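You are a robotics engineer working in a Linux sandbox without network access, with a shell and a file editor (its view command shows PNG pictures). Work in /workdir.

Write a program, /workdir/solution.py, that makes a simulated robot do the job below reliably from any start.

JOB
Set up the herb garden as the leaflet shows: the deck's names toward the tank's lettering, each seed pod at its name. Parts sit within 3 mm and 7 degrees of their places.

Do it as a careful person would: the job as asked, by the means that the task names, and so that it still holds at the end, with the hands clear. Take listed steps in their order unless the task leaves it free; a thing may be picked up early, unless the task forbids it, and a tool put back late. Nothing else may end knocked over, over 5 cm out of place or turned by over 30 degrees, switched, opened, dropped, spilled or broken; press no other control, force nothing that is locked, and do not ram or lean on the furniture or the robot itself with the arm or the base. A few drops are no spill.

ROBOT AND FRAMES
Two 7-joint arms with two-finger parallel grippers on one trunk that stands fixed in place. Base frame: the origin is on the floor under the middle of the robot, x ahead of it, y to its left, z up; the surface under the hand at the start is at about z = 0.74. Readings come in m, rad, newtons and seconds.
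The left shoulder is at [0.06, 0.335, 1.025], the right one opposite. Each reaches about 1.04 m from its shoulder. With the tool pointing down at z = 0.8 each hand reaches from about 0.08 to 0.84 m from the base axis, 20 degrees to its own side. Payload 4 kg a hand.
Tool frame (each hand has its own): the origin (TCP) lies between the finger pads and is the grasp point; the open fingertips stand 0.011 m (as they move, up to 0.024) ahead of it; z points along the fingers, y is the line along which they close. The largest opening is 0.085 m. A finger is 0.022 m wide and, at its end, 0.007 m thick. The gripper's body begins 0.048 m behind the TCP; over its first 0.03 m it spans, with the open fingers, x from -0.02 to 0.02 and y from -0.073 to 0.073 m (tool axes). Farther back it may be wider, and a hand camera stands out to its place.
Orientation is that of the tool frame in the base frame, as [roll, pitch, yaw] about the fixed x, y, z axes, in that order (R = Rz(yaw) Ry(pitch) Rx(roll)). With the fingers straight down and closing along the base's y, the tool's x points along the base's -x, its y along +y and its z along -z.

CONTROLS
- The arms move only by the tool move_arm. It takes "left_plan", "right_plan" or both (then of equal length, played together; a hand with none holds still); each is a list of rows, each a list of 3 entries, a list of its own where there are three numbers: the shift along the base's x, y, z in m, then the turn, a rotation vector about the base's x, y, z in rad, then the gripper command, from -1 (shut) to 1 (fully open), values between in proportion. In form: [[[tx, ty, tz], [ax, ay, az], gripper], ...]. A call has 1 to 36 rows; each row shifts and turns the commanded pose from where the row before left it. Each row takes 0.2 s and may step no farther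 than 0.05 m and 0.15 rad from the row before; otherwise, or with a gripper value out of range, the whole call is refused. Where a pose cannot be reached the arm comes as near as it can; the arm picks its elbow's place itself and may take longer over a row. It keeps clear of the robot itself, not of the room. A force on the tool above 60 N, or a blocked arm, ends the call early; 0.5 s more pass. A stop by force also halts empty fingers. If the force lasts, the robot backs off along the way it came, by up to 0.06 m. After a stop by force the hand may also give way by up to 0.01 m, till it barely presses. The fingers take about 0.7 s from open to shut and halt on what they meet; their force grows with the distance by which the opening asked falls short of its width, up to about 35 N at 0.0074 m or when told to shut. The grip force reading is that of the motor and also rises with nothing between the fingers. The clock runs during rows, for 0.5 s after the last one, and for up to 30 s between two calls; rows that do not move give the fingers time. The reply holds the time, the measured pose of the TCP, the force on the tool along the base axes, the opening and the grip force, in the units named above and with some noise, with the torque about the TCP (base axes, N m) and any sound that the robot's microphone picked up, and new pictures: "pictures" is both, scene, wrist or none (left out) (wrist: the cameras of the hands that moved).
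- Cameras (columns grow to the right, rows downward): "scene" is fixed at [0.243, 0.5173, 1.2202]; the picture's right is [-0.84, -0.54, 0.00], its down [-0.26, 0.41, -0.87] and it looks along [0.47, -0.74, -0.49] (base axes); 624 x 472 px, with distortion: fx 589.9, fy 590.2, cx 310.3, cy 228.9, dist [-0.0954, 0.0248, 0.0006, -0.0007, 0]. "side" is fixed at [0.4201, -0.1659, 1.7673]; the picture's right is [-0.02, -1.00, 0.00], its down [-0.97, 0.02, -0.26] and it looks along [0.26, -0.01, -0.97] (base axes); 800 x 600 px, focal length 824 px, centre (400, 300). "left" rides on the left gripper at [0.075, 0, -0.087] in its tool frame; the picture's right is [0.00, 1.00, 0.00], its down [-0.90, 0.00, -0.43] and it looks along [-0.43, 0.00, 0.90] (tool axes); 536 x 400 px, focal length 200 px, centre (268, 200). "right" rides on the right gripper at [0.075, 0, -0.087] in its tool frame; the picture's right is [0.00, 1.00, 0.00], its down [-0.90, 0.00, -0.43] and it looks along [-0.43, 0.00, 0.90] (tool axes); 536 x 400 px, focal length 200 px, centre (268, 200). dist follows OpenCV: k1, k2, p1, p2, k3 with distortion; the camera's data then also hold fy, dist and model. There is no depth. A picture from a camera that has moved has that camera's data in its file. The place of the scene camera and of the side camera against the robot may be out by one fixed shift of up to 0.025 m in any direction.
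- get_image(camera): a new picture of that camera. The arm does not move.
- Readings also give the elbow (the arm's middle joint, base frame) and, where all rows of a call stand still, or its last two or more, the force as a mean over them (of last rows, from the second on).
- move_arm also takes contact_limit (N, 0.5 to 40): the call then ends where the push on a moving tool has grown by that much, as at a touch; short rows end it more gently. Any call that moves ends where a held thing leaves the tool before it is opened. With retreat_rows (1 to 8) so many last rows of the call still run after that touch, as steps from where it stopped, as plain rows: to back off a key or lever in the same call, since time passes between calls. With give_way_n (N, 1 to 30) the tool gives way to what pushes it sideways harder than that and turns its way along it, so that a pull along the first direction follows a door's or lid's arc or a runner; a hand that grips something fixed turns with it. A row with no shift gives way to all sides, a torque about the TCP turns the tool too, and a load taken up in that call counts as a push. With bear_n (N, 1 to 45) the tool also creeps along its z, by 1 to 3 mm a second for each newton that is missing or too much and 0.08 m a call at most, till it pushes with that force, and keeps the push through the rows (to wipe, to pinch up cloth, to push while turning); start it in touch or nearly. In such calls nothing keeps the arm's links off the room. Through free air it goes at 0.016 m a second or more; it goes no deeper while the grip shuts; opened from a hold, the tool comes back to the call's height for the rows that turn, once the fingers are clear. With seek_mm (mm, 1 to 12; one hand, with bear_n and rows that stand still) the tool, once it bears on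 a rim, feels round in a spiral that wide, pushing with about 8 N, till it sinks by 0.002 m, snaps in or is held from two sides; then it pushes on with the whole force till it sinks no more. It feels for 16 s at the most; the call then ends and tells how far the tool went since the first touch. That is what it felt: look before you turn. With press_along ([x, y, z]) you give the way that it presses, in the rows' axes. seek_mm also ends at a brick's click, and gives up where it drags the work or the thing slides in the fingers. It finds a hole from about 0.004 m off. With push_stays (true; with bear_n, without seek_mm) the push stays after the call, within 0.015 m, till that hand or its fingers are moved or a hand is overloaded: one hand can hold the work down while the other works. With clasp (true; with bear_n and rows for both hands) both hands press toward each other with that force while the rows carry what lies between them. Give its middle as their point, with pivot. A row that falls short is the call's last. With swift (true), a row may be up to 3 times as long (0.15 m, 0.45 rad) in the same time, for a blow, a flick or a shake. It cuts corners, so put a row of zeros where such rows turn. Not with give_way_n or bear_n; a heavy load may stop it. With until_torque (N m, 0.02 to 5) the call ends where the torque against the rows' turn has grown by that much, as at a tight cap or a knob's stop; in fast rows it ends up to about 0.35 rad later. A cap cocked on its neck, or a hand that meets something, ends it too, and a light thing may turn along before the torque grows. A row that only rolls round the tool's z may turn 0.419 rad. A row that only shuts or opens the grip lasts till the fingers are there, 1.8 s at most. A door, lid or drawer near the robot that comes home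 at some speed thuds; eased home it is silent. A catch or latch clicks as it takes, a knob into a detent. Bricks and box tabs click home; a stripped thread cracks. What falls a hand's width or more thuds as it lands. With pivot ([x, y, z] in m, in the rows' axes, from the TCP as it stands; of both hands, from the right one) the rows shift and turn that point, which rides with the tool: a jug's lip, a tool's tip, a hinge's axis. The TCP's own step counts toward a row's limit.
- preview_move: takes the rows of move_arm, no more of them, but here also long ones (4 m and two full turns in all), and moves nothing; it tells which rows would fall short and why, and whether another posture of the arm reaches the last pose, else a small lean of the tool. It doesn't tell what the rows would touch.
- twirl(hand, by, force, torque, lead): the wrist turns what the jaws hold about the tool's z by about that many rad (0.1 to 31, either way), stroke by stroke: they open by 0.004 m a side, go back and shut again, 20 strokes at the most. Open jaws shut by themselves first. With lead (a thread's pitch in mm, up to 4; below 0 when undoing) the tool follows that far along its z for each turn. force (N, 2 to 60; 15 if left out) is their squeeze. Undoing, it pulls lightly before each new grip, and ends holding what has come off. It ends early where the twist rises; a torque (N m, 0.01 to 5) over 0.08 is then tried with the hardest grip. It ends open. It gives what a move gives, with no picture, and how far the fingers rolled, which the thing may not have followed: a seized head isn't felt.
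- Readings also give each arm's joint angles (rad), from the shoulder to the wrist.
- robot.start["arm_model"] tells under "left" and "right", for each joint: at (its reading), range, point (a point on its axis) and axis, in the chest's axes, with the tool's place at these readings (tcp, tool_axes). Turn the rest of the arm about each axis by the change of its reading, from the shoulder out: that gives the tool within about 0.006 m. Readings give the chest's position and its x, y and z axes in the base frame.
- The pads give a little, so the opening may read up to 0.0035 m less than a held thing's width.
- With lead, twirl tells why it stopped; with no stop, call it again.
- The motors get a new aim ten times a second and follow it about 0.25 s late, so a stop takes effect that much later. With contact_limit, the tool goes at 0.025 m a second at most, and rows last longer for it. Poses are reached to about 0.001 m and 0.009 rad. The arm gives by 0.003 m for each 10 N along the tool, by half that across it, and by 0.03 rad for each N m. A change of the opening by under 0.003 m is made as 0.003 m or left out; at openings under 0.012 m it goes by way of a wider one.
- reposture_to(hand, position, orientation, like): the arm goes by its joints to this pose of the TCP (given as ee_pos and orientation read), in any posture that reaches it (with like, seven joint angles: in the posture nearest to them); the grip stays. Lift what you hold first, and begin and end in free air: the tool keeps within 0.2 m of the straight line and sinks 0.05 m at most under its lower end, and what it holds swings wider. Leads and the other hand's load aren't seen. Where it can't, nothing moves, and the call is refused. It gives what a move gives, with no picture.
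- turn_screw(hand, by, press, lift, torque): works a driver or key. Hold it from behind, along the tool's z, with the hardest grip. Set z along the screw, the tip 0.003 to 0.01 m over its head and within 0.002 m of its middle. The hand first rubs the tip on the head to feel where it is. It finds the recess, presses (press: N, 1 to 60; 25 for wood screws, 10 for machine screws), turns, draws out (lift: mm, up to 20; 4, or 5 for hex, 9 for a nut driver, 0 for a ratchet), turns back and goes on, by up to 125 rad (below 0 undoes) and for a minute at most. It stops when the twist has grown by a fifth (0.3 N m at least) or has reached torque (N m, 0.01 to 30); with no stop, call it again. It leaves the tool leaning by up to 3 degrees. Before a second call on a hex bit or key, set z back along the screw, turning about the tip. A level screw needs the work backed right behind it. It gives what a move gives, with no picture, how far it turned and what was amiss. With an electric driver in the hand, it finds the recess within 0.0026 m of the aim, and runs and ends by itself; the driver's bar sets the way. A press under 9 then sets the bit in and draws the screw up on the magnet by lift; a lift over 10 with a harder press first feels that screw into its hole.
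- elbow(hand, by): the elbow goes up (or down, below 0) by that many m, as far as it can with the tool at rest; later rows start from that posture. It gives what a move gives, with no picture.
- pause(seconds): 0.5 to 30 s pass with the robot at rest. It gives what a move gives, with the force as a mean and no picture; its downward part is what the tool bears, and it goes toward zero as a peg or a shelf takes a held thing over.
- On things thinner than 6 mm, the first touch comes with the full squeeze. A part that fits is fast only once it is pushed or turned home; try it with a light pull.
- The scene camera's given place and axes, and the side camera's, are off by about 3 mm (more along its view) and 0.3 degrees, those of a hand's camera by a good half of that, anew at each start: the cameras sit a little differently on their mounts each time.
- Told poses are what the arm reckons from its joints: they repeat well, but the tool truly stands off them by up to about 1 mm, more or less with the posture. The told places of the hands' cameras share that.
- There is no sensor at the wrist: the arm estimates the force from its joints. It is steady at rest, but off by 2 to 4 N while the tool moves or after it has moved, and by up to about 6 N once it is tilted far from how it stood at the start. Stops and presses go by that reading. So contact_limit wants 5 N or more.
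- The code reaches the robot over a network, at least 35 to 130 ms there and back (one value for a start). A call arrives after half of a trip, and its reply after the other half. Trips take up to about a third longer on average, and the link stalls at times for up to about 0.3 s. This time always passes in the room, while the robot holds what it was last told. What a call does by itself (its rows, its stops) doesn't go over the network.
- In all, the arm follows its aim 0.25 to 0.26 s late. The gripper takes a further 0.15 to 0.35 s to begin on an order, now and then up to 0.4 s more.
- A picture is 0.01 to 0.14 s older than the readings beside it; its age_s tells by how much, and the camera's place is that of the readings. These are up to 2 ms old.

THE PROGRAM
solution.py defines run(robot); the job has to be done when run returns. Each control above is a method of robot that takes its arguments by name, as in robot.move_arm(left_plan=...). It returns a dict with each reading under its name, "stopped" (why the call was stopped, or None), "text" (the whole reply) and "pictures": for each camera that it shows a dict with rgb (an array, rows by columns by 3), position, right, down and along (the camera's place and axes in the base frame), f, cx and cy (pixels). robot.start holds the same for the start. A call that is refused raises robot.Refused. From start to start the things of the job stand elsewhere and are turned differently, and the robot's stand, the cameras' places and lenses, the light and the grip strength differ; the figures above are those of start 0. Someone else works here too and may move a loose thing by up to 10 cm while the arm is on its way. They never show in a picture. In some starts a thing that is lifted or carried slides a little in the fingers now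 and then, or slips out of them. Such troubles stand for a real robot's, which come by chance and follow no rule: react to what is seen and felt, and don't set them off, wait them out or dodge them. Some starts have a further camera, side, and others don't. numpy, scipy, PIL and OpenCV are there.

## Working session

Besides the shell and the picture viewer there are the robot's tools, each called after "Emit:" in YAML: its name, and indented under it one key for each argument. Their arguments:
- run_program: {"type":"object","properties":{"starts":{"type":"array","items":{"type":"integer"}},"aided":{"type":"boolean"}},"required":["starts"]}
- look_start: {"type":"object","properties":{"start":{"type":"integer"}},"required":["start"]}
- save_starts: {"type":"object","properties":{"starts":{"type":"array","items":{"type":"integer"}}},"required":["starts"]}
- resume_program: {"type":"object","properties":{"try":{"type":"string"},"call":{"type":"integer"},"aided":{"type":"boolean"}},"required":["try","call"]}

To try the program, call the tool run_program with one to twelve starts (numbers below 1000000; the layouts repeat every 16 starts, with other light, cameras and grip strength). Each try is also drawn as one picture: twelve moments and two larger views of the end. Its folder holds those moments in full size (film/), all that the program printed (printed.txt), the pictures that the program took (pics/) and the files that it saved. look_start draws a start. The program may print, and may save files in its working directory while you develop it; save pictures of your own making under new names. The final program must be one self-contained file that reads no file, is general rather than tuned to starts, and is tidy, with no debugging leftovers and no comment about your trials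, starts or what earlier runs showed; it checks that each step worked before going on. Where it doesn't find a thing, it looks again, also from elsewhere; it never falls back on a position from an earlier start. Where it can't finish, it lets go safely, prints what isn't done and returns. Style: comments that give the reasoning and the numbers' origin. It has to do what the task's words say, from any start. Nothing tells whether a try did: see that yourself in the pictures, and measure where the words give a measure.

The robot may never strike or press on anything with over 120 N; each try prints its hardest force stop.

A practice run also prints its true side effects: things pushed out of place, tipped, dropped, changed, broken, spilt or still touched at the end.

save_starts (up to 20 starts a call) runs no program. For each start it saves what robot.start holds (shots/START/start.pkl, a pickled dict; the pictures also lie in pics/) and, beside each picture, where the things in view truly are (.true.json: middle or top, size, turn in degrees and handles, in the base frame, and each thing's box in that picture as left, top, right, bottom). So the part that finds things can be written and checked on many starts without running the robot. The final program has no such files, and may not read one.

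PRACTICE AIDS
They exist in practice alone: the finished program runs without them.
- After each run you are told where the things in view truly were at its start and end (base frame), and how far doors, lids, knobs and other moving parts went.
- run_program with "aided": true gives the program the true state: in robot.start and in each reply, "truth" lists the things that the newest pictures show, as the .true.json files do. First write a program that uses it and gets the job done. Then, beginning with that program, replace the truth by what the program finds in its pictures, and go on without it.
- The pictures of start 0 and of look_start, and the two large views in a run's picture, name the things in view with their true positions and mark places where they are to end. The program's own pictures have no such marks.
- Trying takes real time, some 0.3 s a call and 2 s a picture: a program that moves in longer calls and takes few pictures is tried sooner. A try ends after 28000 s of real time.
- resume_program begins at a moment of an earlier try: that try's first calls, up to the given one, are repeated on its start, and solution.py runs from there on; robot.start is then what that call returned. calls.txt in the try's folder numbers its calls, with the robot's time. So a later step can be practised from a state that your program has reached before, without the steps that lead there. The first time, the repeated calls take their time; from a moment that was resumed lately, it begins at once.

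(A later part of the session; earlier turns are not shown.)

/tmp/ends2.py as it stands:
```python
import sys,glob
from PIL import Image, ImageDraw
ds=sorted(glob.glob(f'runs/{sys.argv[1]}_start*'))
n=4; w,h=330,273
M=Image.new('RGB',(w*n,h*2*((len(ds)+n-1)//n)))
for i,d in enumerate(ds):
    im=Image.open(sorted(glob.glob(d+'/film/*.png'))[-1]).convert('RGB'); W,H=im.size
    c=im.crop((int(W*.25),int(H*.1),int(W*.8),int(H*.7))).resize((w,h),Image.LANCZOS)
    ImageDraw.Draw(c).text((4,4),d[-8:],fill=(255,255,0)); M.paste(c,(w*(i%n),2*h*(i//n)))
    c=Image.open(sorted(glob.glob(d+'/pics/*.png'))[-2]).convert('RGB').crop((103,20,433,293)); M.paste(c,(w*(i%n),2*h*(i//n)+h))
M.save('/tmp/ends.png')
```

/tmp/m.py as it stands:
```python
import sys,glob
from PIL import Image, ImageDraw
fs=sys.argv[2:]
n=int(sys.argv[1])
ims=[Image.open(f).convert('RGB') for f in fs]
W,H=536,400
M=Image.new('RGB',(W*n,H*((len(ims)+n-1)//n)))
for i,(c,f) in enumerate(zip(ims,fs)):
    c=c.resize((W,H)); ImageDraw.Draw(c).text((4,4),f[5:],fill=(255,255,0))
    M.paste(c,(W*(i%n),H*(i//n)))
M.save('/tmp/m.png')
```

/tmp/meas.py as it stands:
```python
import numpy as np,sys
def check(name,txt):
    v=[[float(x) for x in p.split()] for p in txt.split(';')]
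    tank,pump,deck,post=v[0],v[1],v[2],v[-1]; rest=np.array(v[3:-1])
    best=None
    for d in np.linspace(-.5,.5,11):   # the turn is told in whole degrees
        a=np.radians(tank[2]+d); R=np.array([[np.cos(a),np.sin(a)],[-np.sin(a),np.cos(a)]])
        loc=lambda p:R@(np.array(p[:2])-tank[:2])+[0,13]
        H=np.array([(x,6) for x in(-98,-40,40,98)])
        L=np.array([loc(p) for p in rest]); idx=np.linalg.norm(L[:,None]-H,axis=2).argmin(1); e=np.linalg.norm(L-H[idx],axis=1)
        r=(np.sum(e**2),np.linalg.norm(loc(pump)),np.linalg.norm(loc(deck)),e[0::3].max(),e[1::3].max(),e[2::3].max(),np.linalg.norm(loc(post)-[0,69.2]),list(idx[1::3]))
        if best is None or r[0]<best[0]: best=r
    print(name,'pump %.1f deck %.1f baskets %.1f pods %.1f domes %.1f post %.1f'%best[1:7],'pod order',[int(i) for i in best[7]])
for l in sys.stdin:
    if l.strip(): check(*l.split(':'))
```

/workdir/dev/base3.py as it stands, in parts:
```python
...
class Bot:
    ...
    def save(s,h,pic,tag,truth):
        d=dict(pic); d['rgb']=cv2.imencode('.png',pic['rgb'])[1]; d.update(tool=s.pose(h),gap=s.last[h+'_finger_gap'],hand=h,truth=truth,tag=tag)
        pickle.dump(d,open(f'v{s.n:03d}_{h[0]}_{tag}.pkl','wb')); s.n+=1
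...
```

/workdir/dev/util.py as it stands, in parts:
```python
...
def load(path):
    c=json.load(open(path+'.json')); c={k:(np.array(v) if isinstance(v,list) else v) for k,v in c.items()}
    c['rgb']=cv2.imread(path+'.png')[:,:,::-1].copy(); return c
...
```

Emit:
run_program:
  starts: [520,521,522,523,524,525,526,527]

```text
start 520: the program ran to its end; ended at 828 s after 546 calls; force stops 0; side effects: none; picture: runs/037_start520/film.png
truly, at the start (base frame, m): garden tank middle [0.713, -0.166, 0.77], turned -76.0 degrees; water pump middle [0.462, 0.039, 0.763], turned -95.0 degrees; planting deck middle [0.493, -0.175, 0.754], turned -91.0 degrees; grow basket middle [0.794, 0.023, 0.759], turned -86.0 degrees; basil pod middle [0.46, -0.429, 0.764], turned -94.0 degrees; grow dome middle [0.598, -0.364, 0.758], turned -50.0 degrees; grow basket middle [0.649, 0.06, 0.759], turned -112.0 degrees; dill pod middle [0.536, -0.354, 0.764], turned -74.0 degrees; grow dome middle [0.586, -0.457, 0.758], turned -87.0 degrees; grow basket middle [0.847, -0.024, 0.759], turned -88.0 degrees; chive pod middle [0.483, -0.351, 0.764], turned -96.0 degrees; grow dome middle [0.738, -0.369, 0.758], turned -83.0 degrees; grow basket middle [0.613, 0.168, 0.759], turned -114.0 degrees; thyme pod middle [0.651, -0.444, 0.764], turned -78.0 degrees; grow dome middle [0.757, -0.445, 0.758], turned -57.0 degrees; lamp post middle [0.52, 0.087, 0.747], turned 9.0 degrees
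truly, at the end (base frame, m): garden tank middle [0.713, -0.166, 0.77], turned -76.0 degrees; water pump middle [0.7, -0.169, 0.767], turned -76.0 degrees; planting deck middle [0.701, -0.168, 0.807], turned -76.0 degrees; grow basket middle [0.697, -0.127, 0.795], turned -120.0 degrees; basil pod middle [0.683, -0.071, 0.804], turned -66.0 degrees; grow dome middle [0.73, -0.261, 0.822], turned -32.0 degrees; grow basket middle [0.73, -0.261, 0.795], turned -142.0 degrees; dill pod middle [0.696, -0.127, 0.804], turned -58.0 degrees; grow dome middle [0.716, -0.204, 0.822], turned -58.0 degrees; grow basket middle [0.683, -0.071, 0.795], turned -62.0 degrees; chive pod middle [0.716, -0.205, 0.804], turned -81.0 degrees; grow dome middle [0.697, -0.127, 0.822], turned -54.0 degrees; grow basket middle [0.716, -0.205, 0.795], turned -99.0 degrees; thyme pod middle [0.729, -0.262, 0.804], turned -65.0 degrees; grow dome middle [0.682, -0.071, 0.822], turned -28.0 degrees; lamp post middle [0.766, -0.153, 0.845], turned 104.0 degrees
The dome: the jaws didn't close on it as they should.
The dome: it isn't between the fingers.
The garden is set up.

start 521: the program ran to its end; ended at 751 s after 539 calls; force stops 0; side effects: none; picture: runs/037_start521/film.png
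truly, at the start (base frame, m): garden tank middle [0.698, -0.134, 0.77], turned -90.0 degrees; water pump middle [0.535, 0.083, 0.763], turned -103.0 degrees; planting deck middle [0.532, -0.142, 0.754], turned -80.0 degrees; grow basket middle [0.659, 0.062, 0.759], turned -100.0 degrees; basil pod middle [0.452, -0.396, 0.764], turned -75.0 degrees; grow dome middle [0.603, -0.34, 0.758], turned -117.0 degrees; grow basket middle [0.667, 0.137, 0.759], turned -91.0 degrees; dill pod middle [0.526, -0.347, 0.764], turned -83.0 degrees; grow dome middle [0.62, -0.441, 0.758], turned -81.0 degrees; grow basket middle [0.718, 0.046, 0.759], turned -88.0 degrees; chive pod middle [0.448, -0.342, 0.764], turned -77.0 degrees; grow dome middle [0.72, -0.323, 0.758], turned -108.0 degrees; grow basket middle [0.779, 0.095, 0.759], turned -119.0 degrees; thyme pod middle [0.526, -0.449, 0.764], turned -89.0 degrees; grow dome middle [0.696, -0.44, 0.758], turned -73.0 degrees; lamp post middle [0.599, 0.141, 0.747], turned 1.0 degrees
truly, at the end (base frame, m): garden tank middle [0.698, -0.134, 0.77], turned -90.0 degrees; water pump middle [0.685, -0.134, 0.767], turned -90.0 degrees; planting deck middle [0.686, -0.134, 0.807], turned -90.0 degrees; grow basket middle [0.691, -0.232, 0.795], turned -102.0 degrees; basil pod middle [0.69, -0.037, 0.804], turned -44.0 degrees; grow dome middle [0.691, -0.231, 0.822], turned -102.0 degrees; grow basket middle [0.692, -0.093, 0.795], turned -61.0 degrees; dill pod middle [0.692, -0.093, 0.804], turned -49.0 degrees; grow dome middle [0.691, -0.174, 0.822], turned -51.0 degrees; grow basket middle [0.691, -0.174, 0.795], turned -89.0 degrees; chive pod middle [0.691, -0.174, 0.804], turned -62.0 degrees; grow dome middle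 [0.691, -0.037, 0.822], turned -122.0 degrees; grow basket middle [0.691, -0.037, 0.795], turned -150.0 degrees; thyme pod middle [0.691, -0.232, 0.804], turned -57.0 degrees; grow dome middle [0.692, -0.094, 0.822], turned -41.0 degrees; lamp post middle [0.753, -0.135, 0.845], turned -90.0 degrees
The garden is set up.

start 522: the program ran to its end; ended at 781 s after 547 calls; force stops 0; side effects: none; picture: runs/037_start522/film.png
truly, at the start (base frame, m): garden tank middle [0.71, -0.156, 0.77], turned -96.0 degrees; water pump middle [0.507, 0.02, 0.763], turned -71.0 degrees; planting deck middle [0.503, -0.168, 0.754], turned -90.0 degrees; grow basket middle [0.636, 0.035, 0.759], turned -104.0 degrees; basil pod middle [0.534, -0.485, 0.764], turned -92.0 degrees; grow dome middle [0.605, -0.364, 0.758], turned -87.0 degrees; grow basket middle [0.639, 0.114, 0.759], turned -76.0 degrees; dill pod middle [0.588, -0.275, 0.764], turned -103.0 degrees; grow dome middle [0.592, -0.447, 0.758], turned -90.0 degrees; grow basket middle [0.768, 0.03, 0.759], turned -82.0 degrees; chive pod middle [0.54, -0.441, 0.764], turned -86.0 degrees; grow dome middle [0.768, -0.357, 0.758], turned -83.0 degrees; grow basket middle [0.7, 0.108, 0.759], turned -86.0 degrees; thyme pod middle [0.516, -0.351, 0.764], turned -68.0 degrees; grow dome middle [0.701, -0.427, 0.758], turned -66.0 degrees; lamp post middle [0.56, 0.139, 0.747], turned -2.0 degrees
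truly, at the end (base frame, m): garden tank middle [0.71, -0.156, 0.77], turned -96.0 degrees; water pump middle [0.697, -0.154, 0.767], turned -95.0 degrees; planting deck middle [0.698, -0.154, 0.807], turned -95.0 degrees; grow basket middle [0.695, -0.253, 0.795], turned -125.0 degrees; basil pod middle [0.714, -0.057, 0.804], turned -94.0 degrees; grow dome middle [0.701, -0.195, 0.822], turned -63.0 degrees; grow basket middle [0.7, -0.196, 0.795], turned -51.0 degrees; dill pod middle [0.708, -0.116, 0.804], turned -90.0 degrees; grow dome middle [0.695, -0.254, 0.822], turned -65.0 degrees; grow basket middle [0.714, -0.057, 0.795], turned -103.0 degrees; chive pod middle [0.7, -0.196, 0.804], turned -31.0 degrees; grow dome middle [0.714, -0.057, 0.822], turned -58.0 degrees; grow basket middle [0.708, -0.116, 0.795], turned -48.0 degrees; thyme pod middle [0.694, -0.253, 0.804], turned -56.0 degrees; grow dome middle [0.708, -0.116, 0.822], turned -41.0 degrees; lamp post middle [0.765, -0.161, 0.845], turned -96.0 degrees
The post: the fingers met something.
The garden is set up.

start 523: the program ran to its end; ended at 885 s after 594 calls; force stops 0; side effects: none; picture: runs/037_start523/film.png
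truly, at the start (base frame, m): garden tank middle [0.703, -0.171, 0.77], turned -97.0 degrees; water pump middle [0.505, 0.101, 0.763], turned -75.0 degrees; planting deck middle [0.505, -0.149, 0.754], turned -101.0 degrees; grow basket middle [0.673, 0.026, 0.759], turned -80.0 degrees; basil pod middle [0.527, -0.443, 0.764], turned -80.0 degrees; grow dome middle [0.613, -0.361, 0.758], turned -92.0 degrees; grow basket middle [0.652, 0.119, 0.759], turned -107.0 degrees; dill pod middle [0.562, -0.323, 0.764], turned -89.0 degrees; grow dome middle [0.621, -0.441, 0.758], turned -81.0 degrees; grow basket middle [0.785, 0.027, 0.759], turned -94.0 degrees; chive pod middle [0.492, -0.329, 0.764], turned -80.0 degrees; grow dome middle [0.73, -0.36, 0.758], turned -111.0 degrees; grow basket middle [0.756, 0.162, 0.759], turned -77.0 degrees; thyme pod middle [0.479, -0.4, 0.764], turned -108.0 degrees; grow dome middle [0.738, -0.474, 0.758], turned -122.0 degrees; lamp post middle [0.559, 0.099, 0.747], turned 6.0 degrees
truly, at the end (base frame, m): garden tank middle [0.703, -0.171, 0.77], turned -97.0 degrees; water pump middle [0.69, -0.169, 0.767], turned -97.0 degrees; planting deck middle [0.69, -0.169, 0.807], turned -97.0 degrees; grow basket middle [0.683, -0.267, 0.795], turned -85.0 degrees; basil pod middle [0.709, -0.073, 0.804], turned -40.0 degrees; grow dome middle [0.682, -0.267, 0.822], turned -84.0 degrees; grow basket middle [0.69, -0.209, 0.795], turned -113.0 degrees; dill pod middle [0.7, -0.13, 0.804], turned -66.0 degrees; grow dome middle [0.69, -0.208, 0.822], turned -58.0 degrees; grow basket middle [0.7, -0.13, 0.795], turned -54.0 degrees; chive pod middle [0.69, -0.209, 0.804], turned -76.0 degrees; grow dome middle [0.7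, -0.129, 0.822], turned -88.0 degrees; grow basket middle [0.709, -0.073, 0.795], turned -98.0 degrees; thyme pod middle [0.682, -0.268, 0.804], turned -83.0 degrees; grow dome middle [0.71, -0.072, 0.822], turned -68.0 degrees; lamp post middle [0.757, -0.177, 0.845], turned -97.0 degrees
The pump: it isn't between the fingers.
The dome: stopped in row 1 (right hand): the held thing left the tool; the commanded pose is now the measured one.
The garden is set up.

start 524: the program ran to its end; ended at 807 s after 551 calls; force stops 0; side effects: none; picture: runs/037_start524/film.png
truly, at the start (base frame, m): garden tank middle [0.695, -0.145, 0.77], turned -107.0 degrees; water pump middle [0.51, 0.09, 0.763], turned -71.0 degrees; planting deck middle [0.496, -0.14, 0.754], turned -88.0 degrees; grow basket middle [0.664, 0.04, 0.759], turned -90.0 degrees; basil pod middle [0.492, -0.387, 0.764], turned -91.0 degrees; grow dome middle [0.618, -0.337, 0.758], turned -107.0 degrees; grow basket middle [0.671, 0.156, 0.759], turned -104.0 degrees; dill pod middle [0.559, -0.341, 0.764], turned -102.0 degrees; grow dome middle [0.607, -0.408, 0.758], turned -85.0 degrees; grow basket middle [0.734, 0.04, 0.759], turned -95.0 degrees; chive pod middle [0.455, -0.348, 0.764], turned -93.0 degrees; grow dome middle [0.763, -0.342, 0.758], turned -84.0 degrees; grow basket middle [0.764, 0.101, 0.759], turned -120.0 degrees; thyme pod middle [0.539, -0.414, 0.764], turned -103.0 degrees; grow dome middle [0.689, -0.4, 0.758], turned -110.0 degrees; lamp post middle [0.603, 0.148, 0.747], turned -9.0 degrees
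truly, at the end (base frame, m): garden tank middle [0.695, -0.145, 0.77], turned -107.0 degrees; water pump middle [0.682, -0.141, 0.767], turned -107.0 degrees; planting deck middle [0.683, -0.141, 0.807], turned -107.0 degrees; grow basket middle [0.661, -0.237, 0.795], turned -107.0 degrees; basil pod middle [0.718, -0.049, 0.804], turned -63.0 degrees; grow dome middle [0.678, -0.182, 0.822], turned -95.0 degrees; grow basket middle [0.701, -0.105, 0.795], turned -91.0 degrees; dill pod middle [0.701, -0.106, 0.804], turned -73.0 degrees; grow dome middle [0.661, -0.236, 0.822], turned -73.0 degrees; grow basket middle [0.678, -0.181, 0.795], turned -82.0 degrees; chive pod middle [0.677, -0.181, 0.804], turned -83.0 degrees; grow dome middle [0.718, -0.05, 0.822], turned -57.0 degrees; grow basket middle [0.718, -0.049, 0.795], turned -137.0 degrees; thyme pod middle [0.661, -0.236, 0.804], turned -95.0 degrees; grow dome middle [0.701, -0.106, 0.822], turned -82.0 degrees; lamp post middle [0.747, -0.161, 0.845], turned -107.0 degrees
The post: it left the fingers.
The garden is set up.

start 525: the program ran to its end; ended at 823 s after 579 calls; force stops 0; side effects: none; picture: runs/037_start525/film.png
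truly, at the start (base frame, m): garden tank middle [0.671, -0.148, 0.77], turned -95.0 degrees; water pump middle [0.515, 0.029, 0.763], turned -71.0 degrees; planting deck middle [0.515, -0.171, 0.754], turned -90.0 degrees; grow basket middle [0.636, 0.03, 0.759], turned -89.0 degrees; basil pod middle [0.49, -0.393, 0.764], turned -111.0 degrees; grow dome middle [0.618, -0.362, 0.758], turned -117.0 degrees; grow basket middle [0.668, 0.117, 0.759], turned -75.0 degrees; dill pod middle [0.529, -0.344, 0.764], turned -104.0 degrees; grow dome middle [0.559, -0.466, 0.758], turned -82.0 degrees; grow basket middle [0.749, 0.034, 0.759], turned -83.0 degrees; chive pod middle [0.485, -0.335, 0.764], turned -93.0 degrees; grow dome middle [0.795, -0.36, 0.758], turned -61.0 degrees; grow basket middle [0.85, 0.117, 0.759], turned -65.0 degrees; thyme pod middle [0.555, -0.403, 0.764], turned -65.0 degrees; grow dome middle [0.707, -0.345, 0.758], turned -103.0 degrees; lamp post middle [0.58, 0.149, 0.747], turned 13.0 degrees
truly, at the end (base frame, m): garden tank middle [0.671, -0.148, 0.77], turned -95.0 degrees; water pump middle [0.659, -0.147, 0.767], turned -96.0 degrees; planting deck middle [0.658, -0.147, 0.807], turned -95.0 degrees; grow basket middle [0.654, -0.245, 0.795], turned -110.0 degrees; basil pod middle [0.674, -0.05, 0.804], turned -87.0 degrees; grow dome middle [0.66, -0.186, 0.822], turned -93.0 degrees; grow basket middle [0.66, -0.186, 0.795], turned -52.0 degrees; dill pod middle [0.667, -0.107, 0.804], turned -53.0 degrees; grow dome middle [0.654, -0.244, 0.822], turned -57.0 degrees; grow basket middle [0.668, -0.107, 0.795], turned -91.0 degrees; chive pod middle [0.66, -0.187, 0.804], turned -67.0 degrees; grow dome middle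 [0.675, -0.049, 0.822], turned -37.0 degrees; grow basket middle [0.674, -0.049, 0.795], turned -117.0 degrees; thyme pod middle [0.655, -0.245, 0.804], turned -55.0 degrees; grow dome middle [0.668, -0.107, 0.822], turned -79.0 degrees; lamp post middle [0.726, -0.153, 0.845], turned -95.0 degrees
The pump: it isn't between the fingers.
The garden is set up.

start 526: the program ran to its end; ended at 894 s after 639 calls; force stops 0; side effects: none; picture: runs/037_start526/film.png
truly, at the start (base frame, m): garden tank middle [0.717, -0.129, 0.77], turned -80.0 degrees; water pump middle [0.529, 0.023, 0.763], turned -56.0 degrees; planting deck middle [0.542, -0.167, 0.754], turned -93.0 degrees; grow basket middle [0.604, 0.054, 0.759], turned -81.0 degrees; basil pod middle [0.458, -0.387, 0.764], turned -62.0 degrees; grow dome middle [0.615, -0.35, 0.758], turned -83.0 degrees; grow basket middle [0.598, 0.131, 0.759], turned -96.0 degrees; dill pod middle [0.441, -0.269, 0.764], turned -105.0 degrees; grow dome middle [0.597, -0.46, 0.758], turned -78.0 degrees; grow basket middle [0.667, 0.088, 0.759], turned -69.0 degrees; chive pod middle [0.519, -0.34, 0.764], turned -96.0 degrees; grow dome middle [0.723, -0.34, 0.758], turned -79.0 degrees; grow basket middle [0.754, 0.151, 0.759], turned -86.0 degrees; thyme pod middle [0.53, -0.42, 0.764], turned -91.0 degrees; grow dome middle [0.674, -0.459, 0.758], turned -92.0 degrees; lamp post middle [0.528, 0.147, 0.747], turned 15.0 degrees
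truly, at the end (base frame, m): garden tank middle [0.717, -0.129, 0.77], turned -80.0 degrees; water pump middle [0.704, -0.131, 0.767], turned -80.0 degrees; planting deck middle [0.703, -0.132, 0.807], turned -80.0 degrees; grow basket middle [0.726, -0.226, 0.795], turned -100.0 degrees; basil pod middle [0.692, -0.035, 0.804], turned -36.0 degrees; grow dome middle [0.716, -0.169, 0.822], turned -58.0 degrees; grow basket middle [0.715, -0.17, 0.795], turned -87.0 degrees; dill pod middle [0.701, -0.091, 0.804], turned -98.0 degrees; grow dome middle [0.726, -0.226, 0.822], turned -53.0 degrees; grow basket middle [0.702, -0.091, 0.795], turned -30.0 degrees; chive pod middle [0.715, -0.17, 0.804], turned -85.0 degrees; grow dome middle [0.693, -0.034, 0.822], turned -70.0 degrees; grow basket middle [0.692, -0.035, 0.795], turned -107.0 degrees; thyme pod middle [0.726, -0.227, 0.804], turned -66.0 degrees; grow dome middle [0.702, -0.091, 0.822], turned -52.0 degrees; lamp post middle [0.771, -0.119, 0.845], turned -80.0 degrees
The post: it doesn't go in.
The garden is set up.

start 527: the program ran to its end; ended at 774 s after 534 calls; force stops 0; side effects: none; picture: runs/037_start527/film.png
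truly, at the start (base frame, m): garden tank middle [0.686, -0.142, 0.77], turned -88.0 degrees; water pump middle [0.519, 0.108, 0.763], turned -57.0 degrees; planting deck middle [0.49, -0.14, 0.754], turned -88.0 degrees; grow basket middle [0.678, 0.047, 0.759], turned -82.0 degrees; basil pod middle [0.461, -0.409, 0.764], turned -112.0 degrees; grow dome middle [0.621, -0.359, 0.758], turned -77.0 degrees; grow basket middle [0.651, 0.113, 0.759], turned -85.0 degrees; dill pod middle [0.555, -0.314, 0.764], turned -76.0 degrees; grow dome middle [0.607, -0.436, 0.758], turned -88.0 degrees; grow basket middle [0.782, 0.048, 0.759], turned -56.0 degrees; chive pod middle [0.585, -0.238, 0.764], turned -91.0 degrees; grow dome middle [0.782, -0.336, 0.758], turned -96.0 degrees; grow basket middle [0.769, 0.115, 0.759], turned -62.0 degrees; thyme pod middle [0.507, -0.394, 0.764], turned -79.0 degrees; grow dome middle [0.715, -0.434, 0.758], turned -55.0 degrees; lamp post middle [0.592, 0.104, 0.747], turned 2.0 degrees
truly, at the end (base frame, m): garden tank middle [0.686, -0.142, 0.77], turned -88.0 degrees; planting deck middle [0.672, -0.142, 0.807], turned -88.0 degrees; grow basket middle [0.682, -0.239, 0.795], turned -67.0 degrees; basil pod middle [0.674, -0.044, 0.804], turned -80.0 degrees; grow dome middle [0.68, -0.182, 0.822], turned -60.0 degrees; grow basket middle [0.679, -0.182, 0.795], turned -52.0 degrees; dill pod middle [0.675, -0.101, 0.804], turned -60.0 degrees; grow dome middle [0.682, -0.239, 0.822], turned -71.0 degrees; grow basket middle [0.676, -0.101, 0.795], turned -101.0 degrees; chive pod middle [0.679, -0.182, 0.804], turned -26.0 degrees; grow dome middle [0.674, -0.043, 0.822], turned -64.0 degrees; grow basket middle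 [0.674, -0.044, 0.795], turned -88.0 degrees; thyme pod middle [0.682, -0.239, 0.804], turned -63.0 degrees; grow dome middle [0.676, -0.101, 0.822], turned -23.0 degrees; lamp post middle [0.741, -0.14, 0.845], turned -88.0 degrees; grow lamp middle [0.7, -0.141, 0.913], turned -88.0 degrees
The garden is set up.
```

```bash
cd /workdir && python3 /tmp/meas.py <<'E'
520:713 -166 -76;700 -169;701 -168;697 -127;683 -71;730 -261;730 -261;696 -127;716 -204;683 -71;716 -205;697 -127;716 -205;729 -262;682 -71;766 -153
521:698 -134 -90;685 -134;686 -134;691 -232;690 -37;691 -231;692 -93;692 -93;691 -174;691 -174;691 -174;691 -37;691 -37;691 -232;692 -94;753 -135
522:710 -156 -96;697 -154;698 -154;695 -253;714 -57;701 -195;700 -196;708 -116;695 -254;714 -57;700 -196;714 -57;708 -116;694 -253;708 -116;765 -161
523:703 -171 -97;690 -169;690 -169;683 -267;709 -73;682 -267;690 -209;700 -130;690 -208;700 -130;690 -209;700 -129;709 -73;682 -268;710 -72;757 -177
524:695 -145 -107;682 -141;683 -141;661 -237;718 -49;678 -182;701 -105;701 -106;661 -236;678 -181;677 -181;718 -50;718 -49;661 -236;701 -106;747 -161
525:671 -148 -95;659 -147;658 -147;654 -245;674 -50;660 -186;660 -186;667 -107;654 -244;668 -107;660 -187;675 -49;674 -49;655 -245;668 -107;726 -153
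526:717 -129 -80;704 -131;703 -132;726 -226;692 -35;716 -169;715 -170;701 -91;726 -226;702 -91;715 -170;693 -34;692 -35;726 -227;702 -91;771 -119
527:686 -142 -88;673 -142;672 -142;682 -239;674 -44;680 -182;679 -182;675 -101;682 -239;676 -101;679 -182;674 -43;674 -44;682 -239;676 -101;741 -140
E
python3 /tmp/ends2.py 037; for s in 522 526; do python3 - <<E
import json,glob
for f in sorted(glob.glob('/workdir/runs/037_start$s/pics/*.json'))[-26:]:
    d=json.load(open(f)); print(f.split('/')[-1][:-5],[round(x,2) for x in d['position']],end='; ')
print()
E
done
```

```text
520 pump 0.4 deck 1.3 baskets 1.9 pods 1.9 domes 2.5 post 1.6 pod order [0, 1, 2, 3]
521 pump 0.0 deck 1.0 baskets 1.4 pods 1.4 domes 1.0 post 1.6 pod order [0, 1, 2, 3]
522 pump 0.7 deck 1.2 baskets 1.6 pods 1.6 domes 1.9 post 1.1 pod order [0, 1, 2, 3]
523 pump 0.3 deck 0.3 baskets 1.4 pods 1.5 domes 1.9 post 2.2 pod order [0, 1, 2, 3]
524 pump 0.6 deck 0.5 baskets 1.4 pods 1.6 domes 1.6 post 1.8 pod order [0, 1, 2, 3]
525 pump 1.0 deck 0.3 baskets 1.2 pods 1.0 domes 1.8 post 1.0 pod order [0, 1, 2, 3]
526 pump 0.3 deck 1.4 baskets 2.0 pods 2.2 domes 1.2 post 1.4 pod order [0, 1, 2, 3]
527 pump 0.5 deck 1.1 baskets 1.9 pods 2.7 domes 1.9 post 1.2 pod order [0, 1, 2, 3]
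463_right [0.71, -0.12, 0.97]; 466_right [0.63, -0.38, 0.97]; 473_right [0.63, -0.38, 0.86]; 477_right [0.7, -0.18, 0.98]; 485_right [0.7, -0.18, 0.94]; 495_right [0.7, -0.18, 0.97]; 500_left [0.56, 0.16, 1.01]; 508_left [0.55, 0.14, 0.99]; 511_left [0.6, 0.06, 0.96]; 514_left [0.64, 0.19, 0.96]; 517_left [0.58, 0.33, 0.91]; 525_left [0.58, 0.33, 0.79]; 531_left [0.72, -0.16, 1.07]; 538_left [0.72, -0.16, 1.01]; 549_left [0.72, -0.16, 1.09]; 553_right [0.68, -0.11, 1.08]; 556_right [0.77, -0.16, 1.07]; 559_right [0.68, -0.21, 1.08]; 562_right [0.66, -0.66, 0.95]; 566_right [0.65, -0.66, 0.88]; 571_right [0.81, -0.16, 1.08]; 579_right [0.81, -0.17, 1.07]; 589_right [0.81, -0.17, 1.08]; 592_right [0.66, -0.16, 1.09]; 595_right [0.75, -0.16, 1.11]; 598_right [0.7, -0.23, 1.09]; 
489_right [0.75, -0.17, 1.0]; 497_right [0.75, -0.17, 0.95]; 507_right [0.75, -0.17, 0.99]; 511_left [0.53, 0.15, 1.01]; 515_left [0.53, 0.15, 0.88]; 520_left [0.64, -0.14, 0.95]; 528_left [0.64, -0.14, 0.89]; 607_left [0.52, 0.15, 0.99]; 610_left [0.57, 0.07, 0.96]; 613_left [0.61, 0.2, 0.96]; 616_left [0.5, 0.26, 0.91]; 619_left [0.5, 0.26, 0.79]; 625_left [0.73, -0.13, 1.07]; 631_left [0.73, -0.13, 1.01]; 641_left [0.73, -0.13, 1.09]; 645_right [0.68, -0.06, 1.09]; 648_right [0.77, -0.11, 1.08]; 651_right [0.68, -0.17, 1.09]; 654_right [0.57, -0.64, 0.96]; 660_right [0.57, -0.65, 0.88]; 664_right [0.81, -0.11, 1.09]; 672_right [0.81, -0.11, 1.07]; 682_right [0.81, -0.11, 1.09]; 685_right [0.66, -0.12, 1.1]; 688_right [0.75, -0.12, 1.11]; 691_right [0.7, -0.19, 1.1]; 
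```

View /tmp/ends.png

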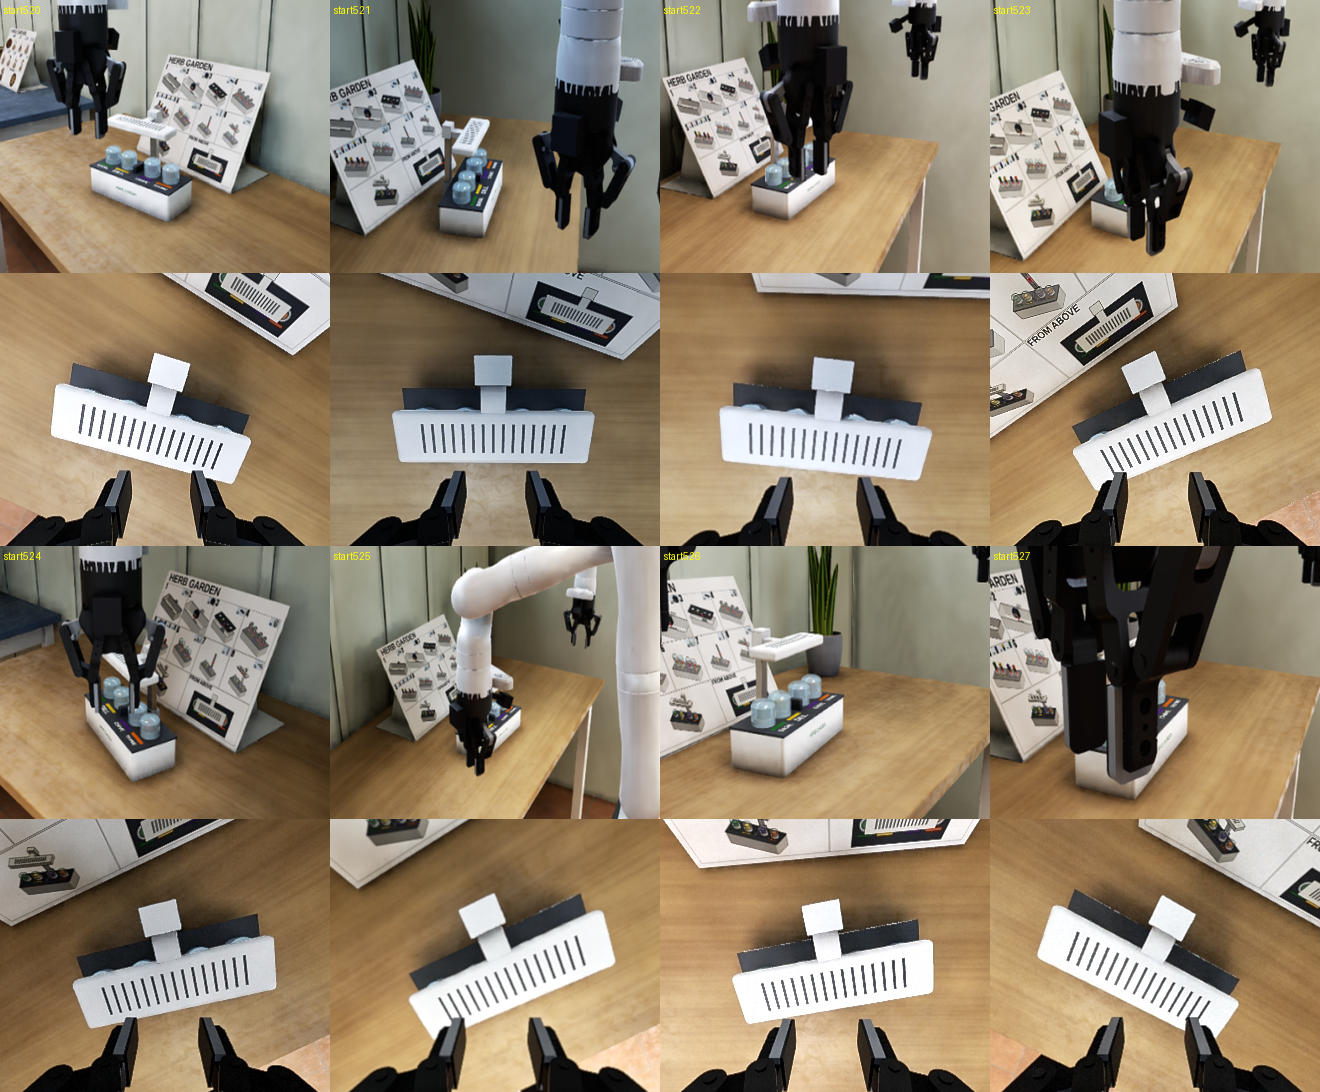

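```bash
cd /workdir && A=runs/037_start522/pics; B=runs/037_start526/pics; python3 /tmp/m.py 3 $A/500_left.png $A/508_left.png $A/525_left.png $B/515_left.png $B/520_left.png $B/528_left.png; python3 - <<'E'
from PIL import Image
Image.open('/tmp/m.png').resize((1340,667)).save('/tmp/m.png')
E
```

```text
(no output)
```

View /tmp/m.png

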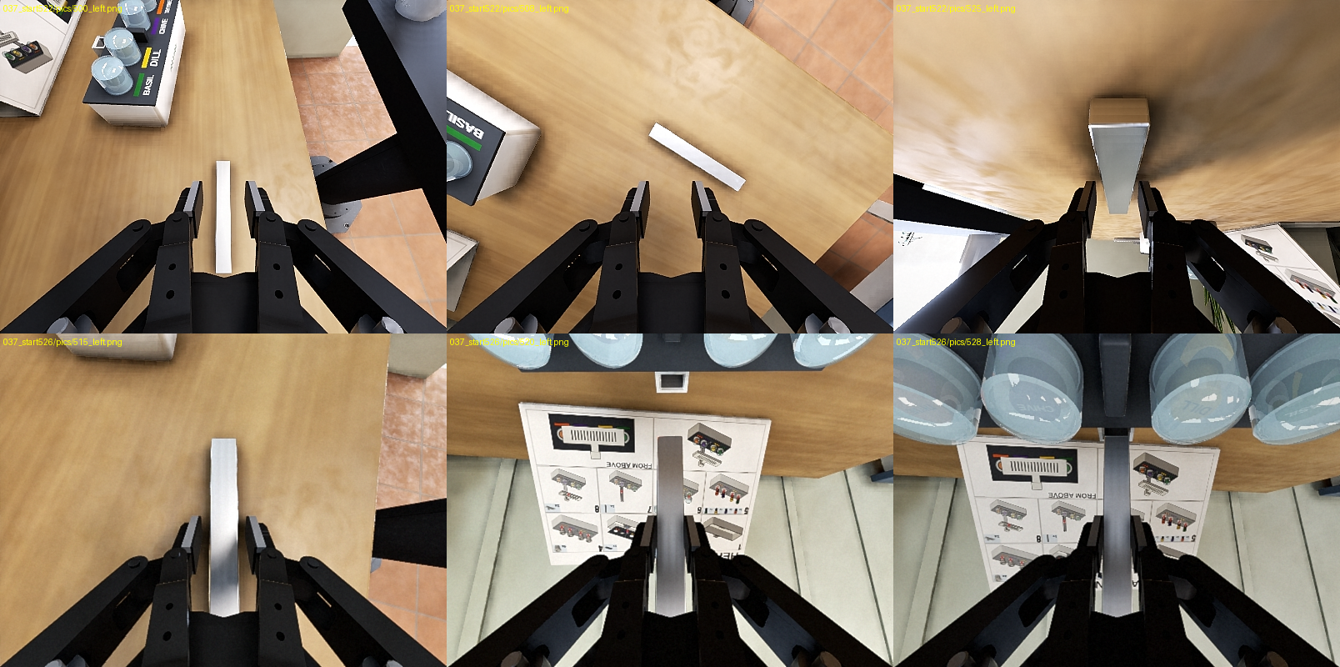

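```bash
cd /workdir; cmp solution.py final_037.py && echo same; wc -l solution.py; ls runs | tail -12; grep -n "post" src/*.py | head -80
```

```text
same
1813 solution.py
036_start207
036_start513
036_start514
036_start7
037_start520
037_start521
037_start522
037_start523
037_start524
037_start525
037_start526
037_start527
src/10_geometry.py:1:"""Sets up the herb garden in the leaflet's order: pump, deck, baskets, pods, domes, post, hood.
src/10_geometry.py:228:    def __post_init__(self):
src/20_parts.py:10:SOCKET = (0, 69.2)      # for the post, behind the tank
src/20_parts.py:33:    "post": Shape("metal", [Box(22, 14, (0, 160))],      # its sides mirror the table, so the upper face is used
src/20_parts.py:36:    "hood": Shape("white",      # the lamp with its 15 vents, its neck, and the sleeve that goes over the post
src/20_parts.py:42:KIT = {"tank": 1, "deck": 1, "hood": 1, "post": 1, "pump": 1, "basket": 4, "dome": 4, **dict.fromkeys(HERBS, 1)}
src/20_parts.py:44:TALL = ("post", "hood")
src/20_parts.py:50:    count = 24 if kind in ROUND else 2 if kind in ("pump", "post") else 1
src/20_parts.py:53:    return turns + [end_over_end @ one for one in turns if kind == "post"]
src/40_search.py:7:ATTITUDES = {"post": [90 * X, 90 * Y], "pump": [0 * X, 90 * X, 90 * Y, 141 * Y], "basket": [0 * X, 78 * X, 180 * X],
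src/50_arm.py:88:    def take_posture(self, pose):
src/50_arm.py:89:        """Goes to a pose by the joints, into the posture that twist reckons with. Tells whether it could."""
src/50_arm.py:91:            self.read(self.robot.reposture_to(
src/50_arm.py:98:        note("posture", self.name, self.reply["time_s"], self.reply[self.name + "_joint angles"], self.reply["stopped"], dpose(pose, self.pose))  #dev
src/50_arm.py:127:            # A turn is judged by what it does 80 mm out, at the end of the post.
src/60_plan.py:19:    "post": Handling(65, {90: 22, 0: 14}, 35),     # held at its middle, its weight doesn't turn it in the fingers
src/60_plan.py:178:        # The post's ends are alike. The hand leans over the one that goes up: better the one away from the garden.
src/60_plan.py:179:        if part.kind == "post" and start[:3, 2] @ (target[:3, 3] - part.middle) > 0:
src/65_bench.py:29:        The post's place is hard to see, and it can't be far off without falling; so too the hood on it.
src/65_bench.py:43:    by its flange, a dome goes over that down to the deck, the post sinks 35 mm and the hood 24 mm.
src/65_bench.py:46:    deck, post = Seat("deck", tank, (0, 0, 53)), Seat("post", tank, (*SOCKET, 25))
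src/65_bench.py:50:    return [tank, Seat("pump", tank, (0, 0, 4)), deck, *baskets, *pods, *domes, post, Seat("hood", post, (0, 0, 136))]
src/65_bench.py:209:        """The fit of a part that is home. Only the post and the hood on it have play enough to lean."""
src/70_job.py:24:            if arm.take_posture(tool_pose(spot, 0, 0)):
src/70_job.py:246:        # A basket has play in the deck, so it is fitted by itself; the upright post shows too little for that.
src/70_job.py:247:        if seat.under.part is not landmark and seat.under.kind != "post":
src/70_job.py:300:        # One view can't tell how the post and the hood lean.
```

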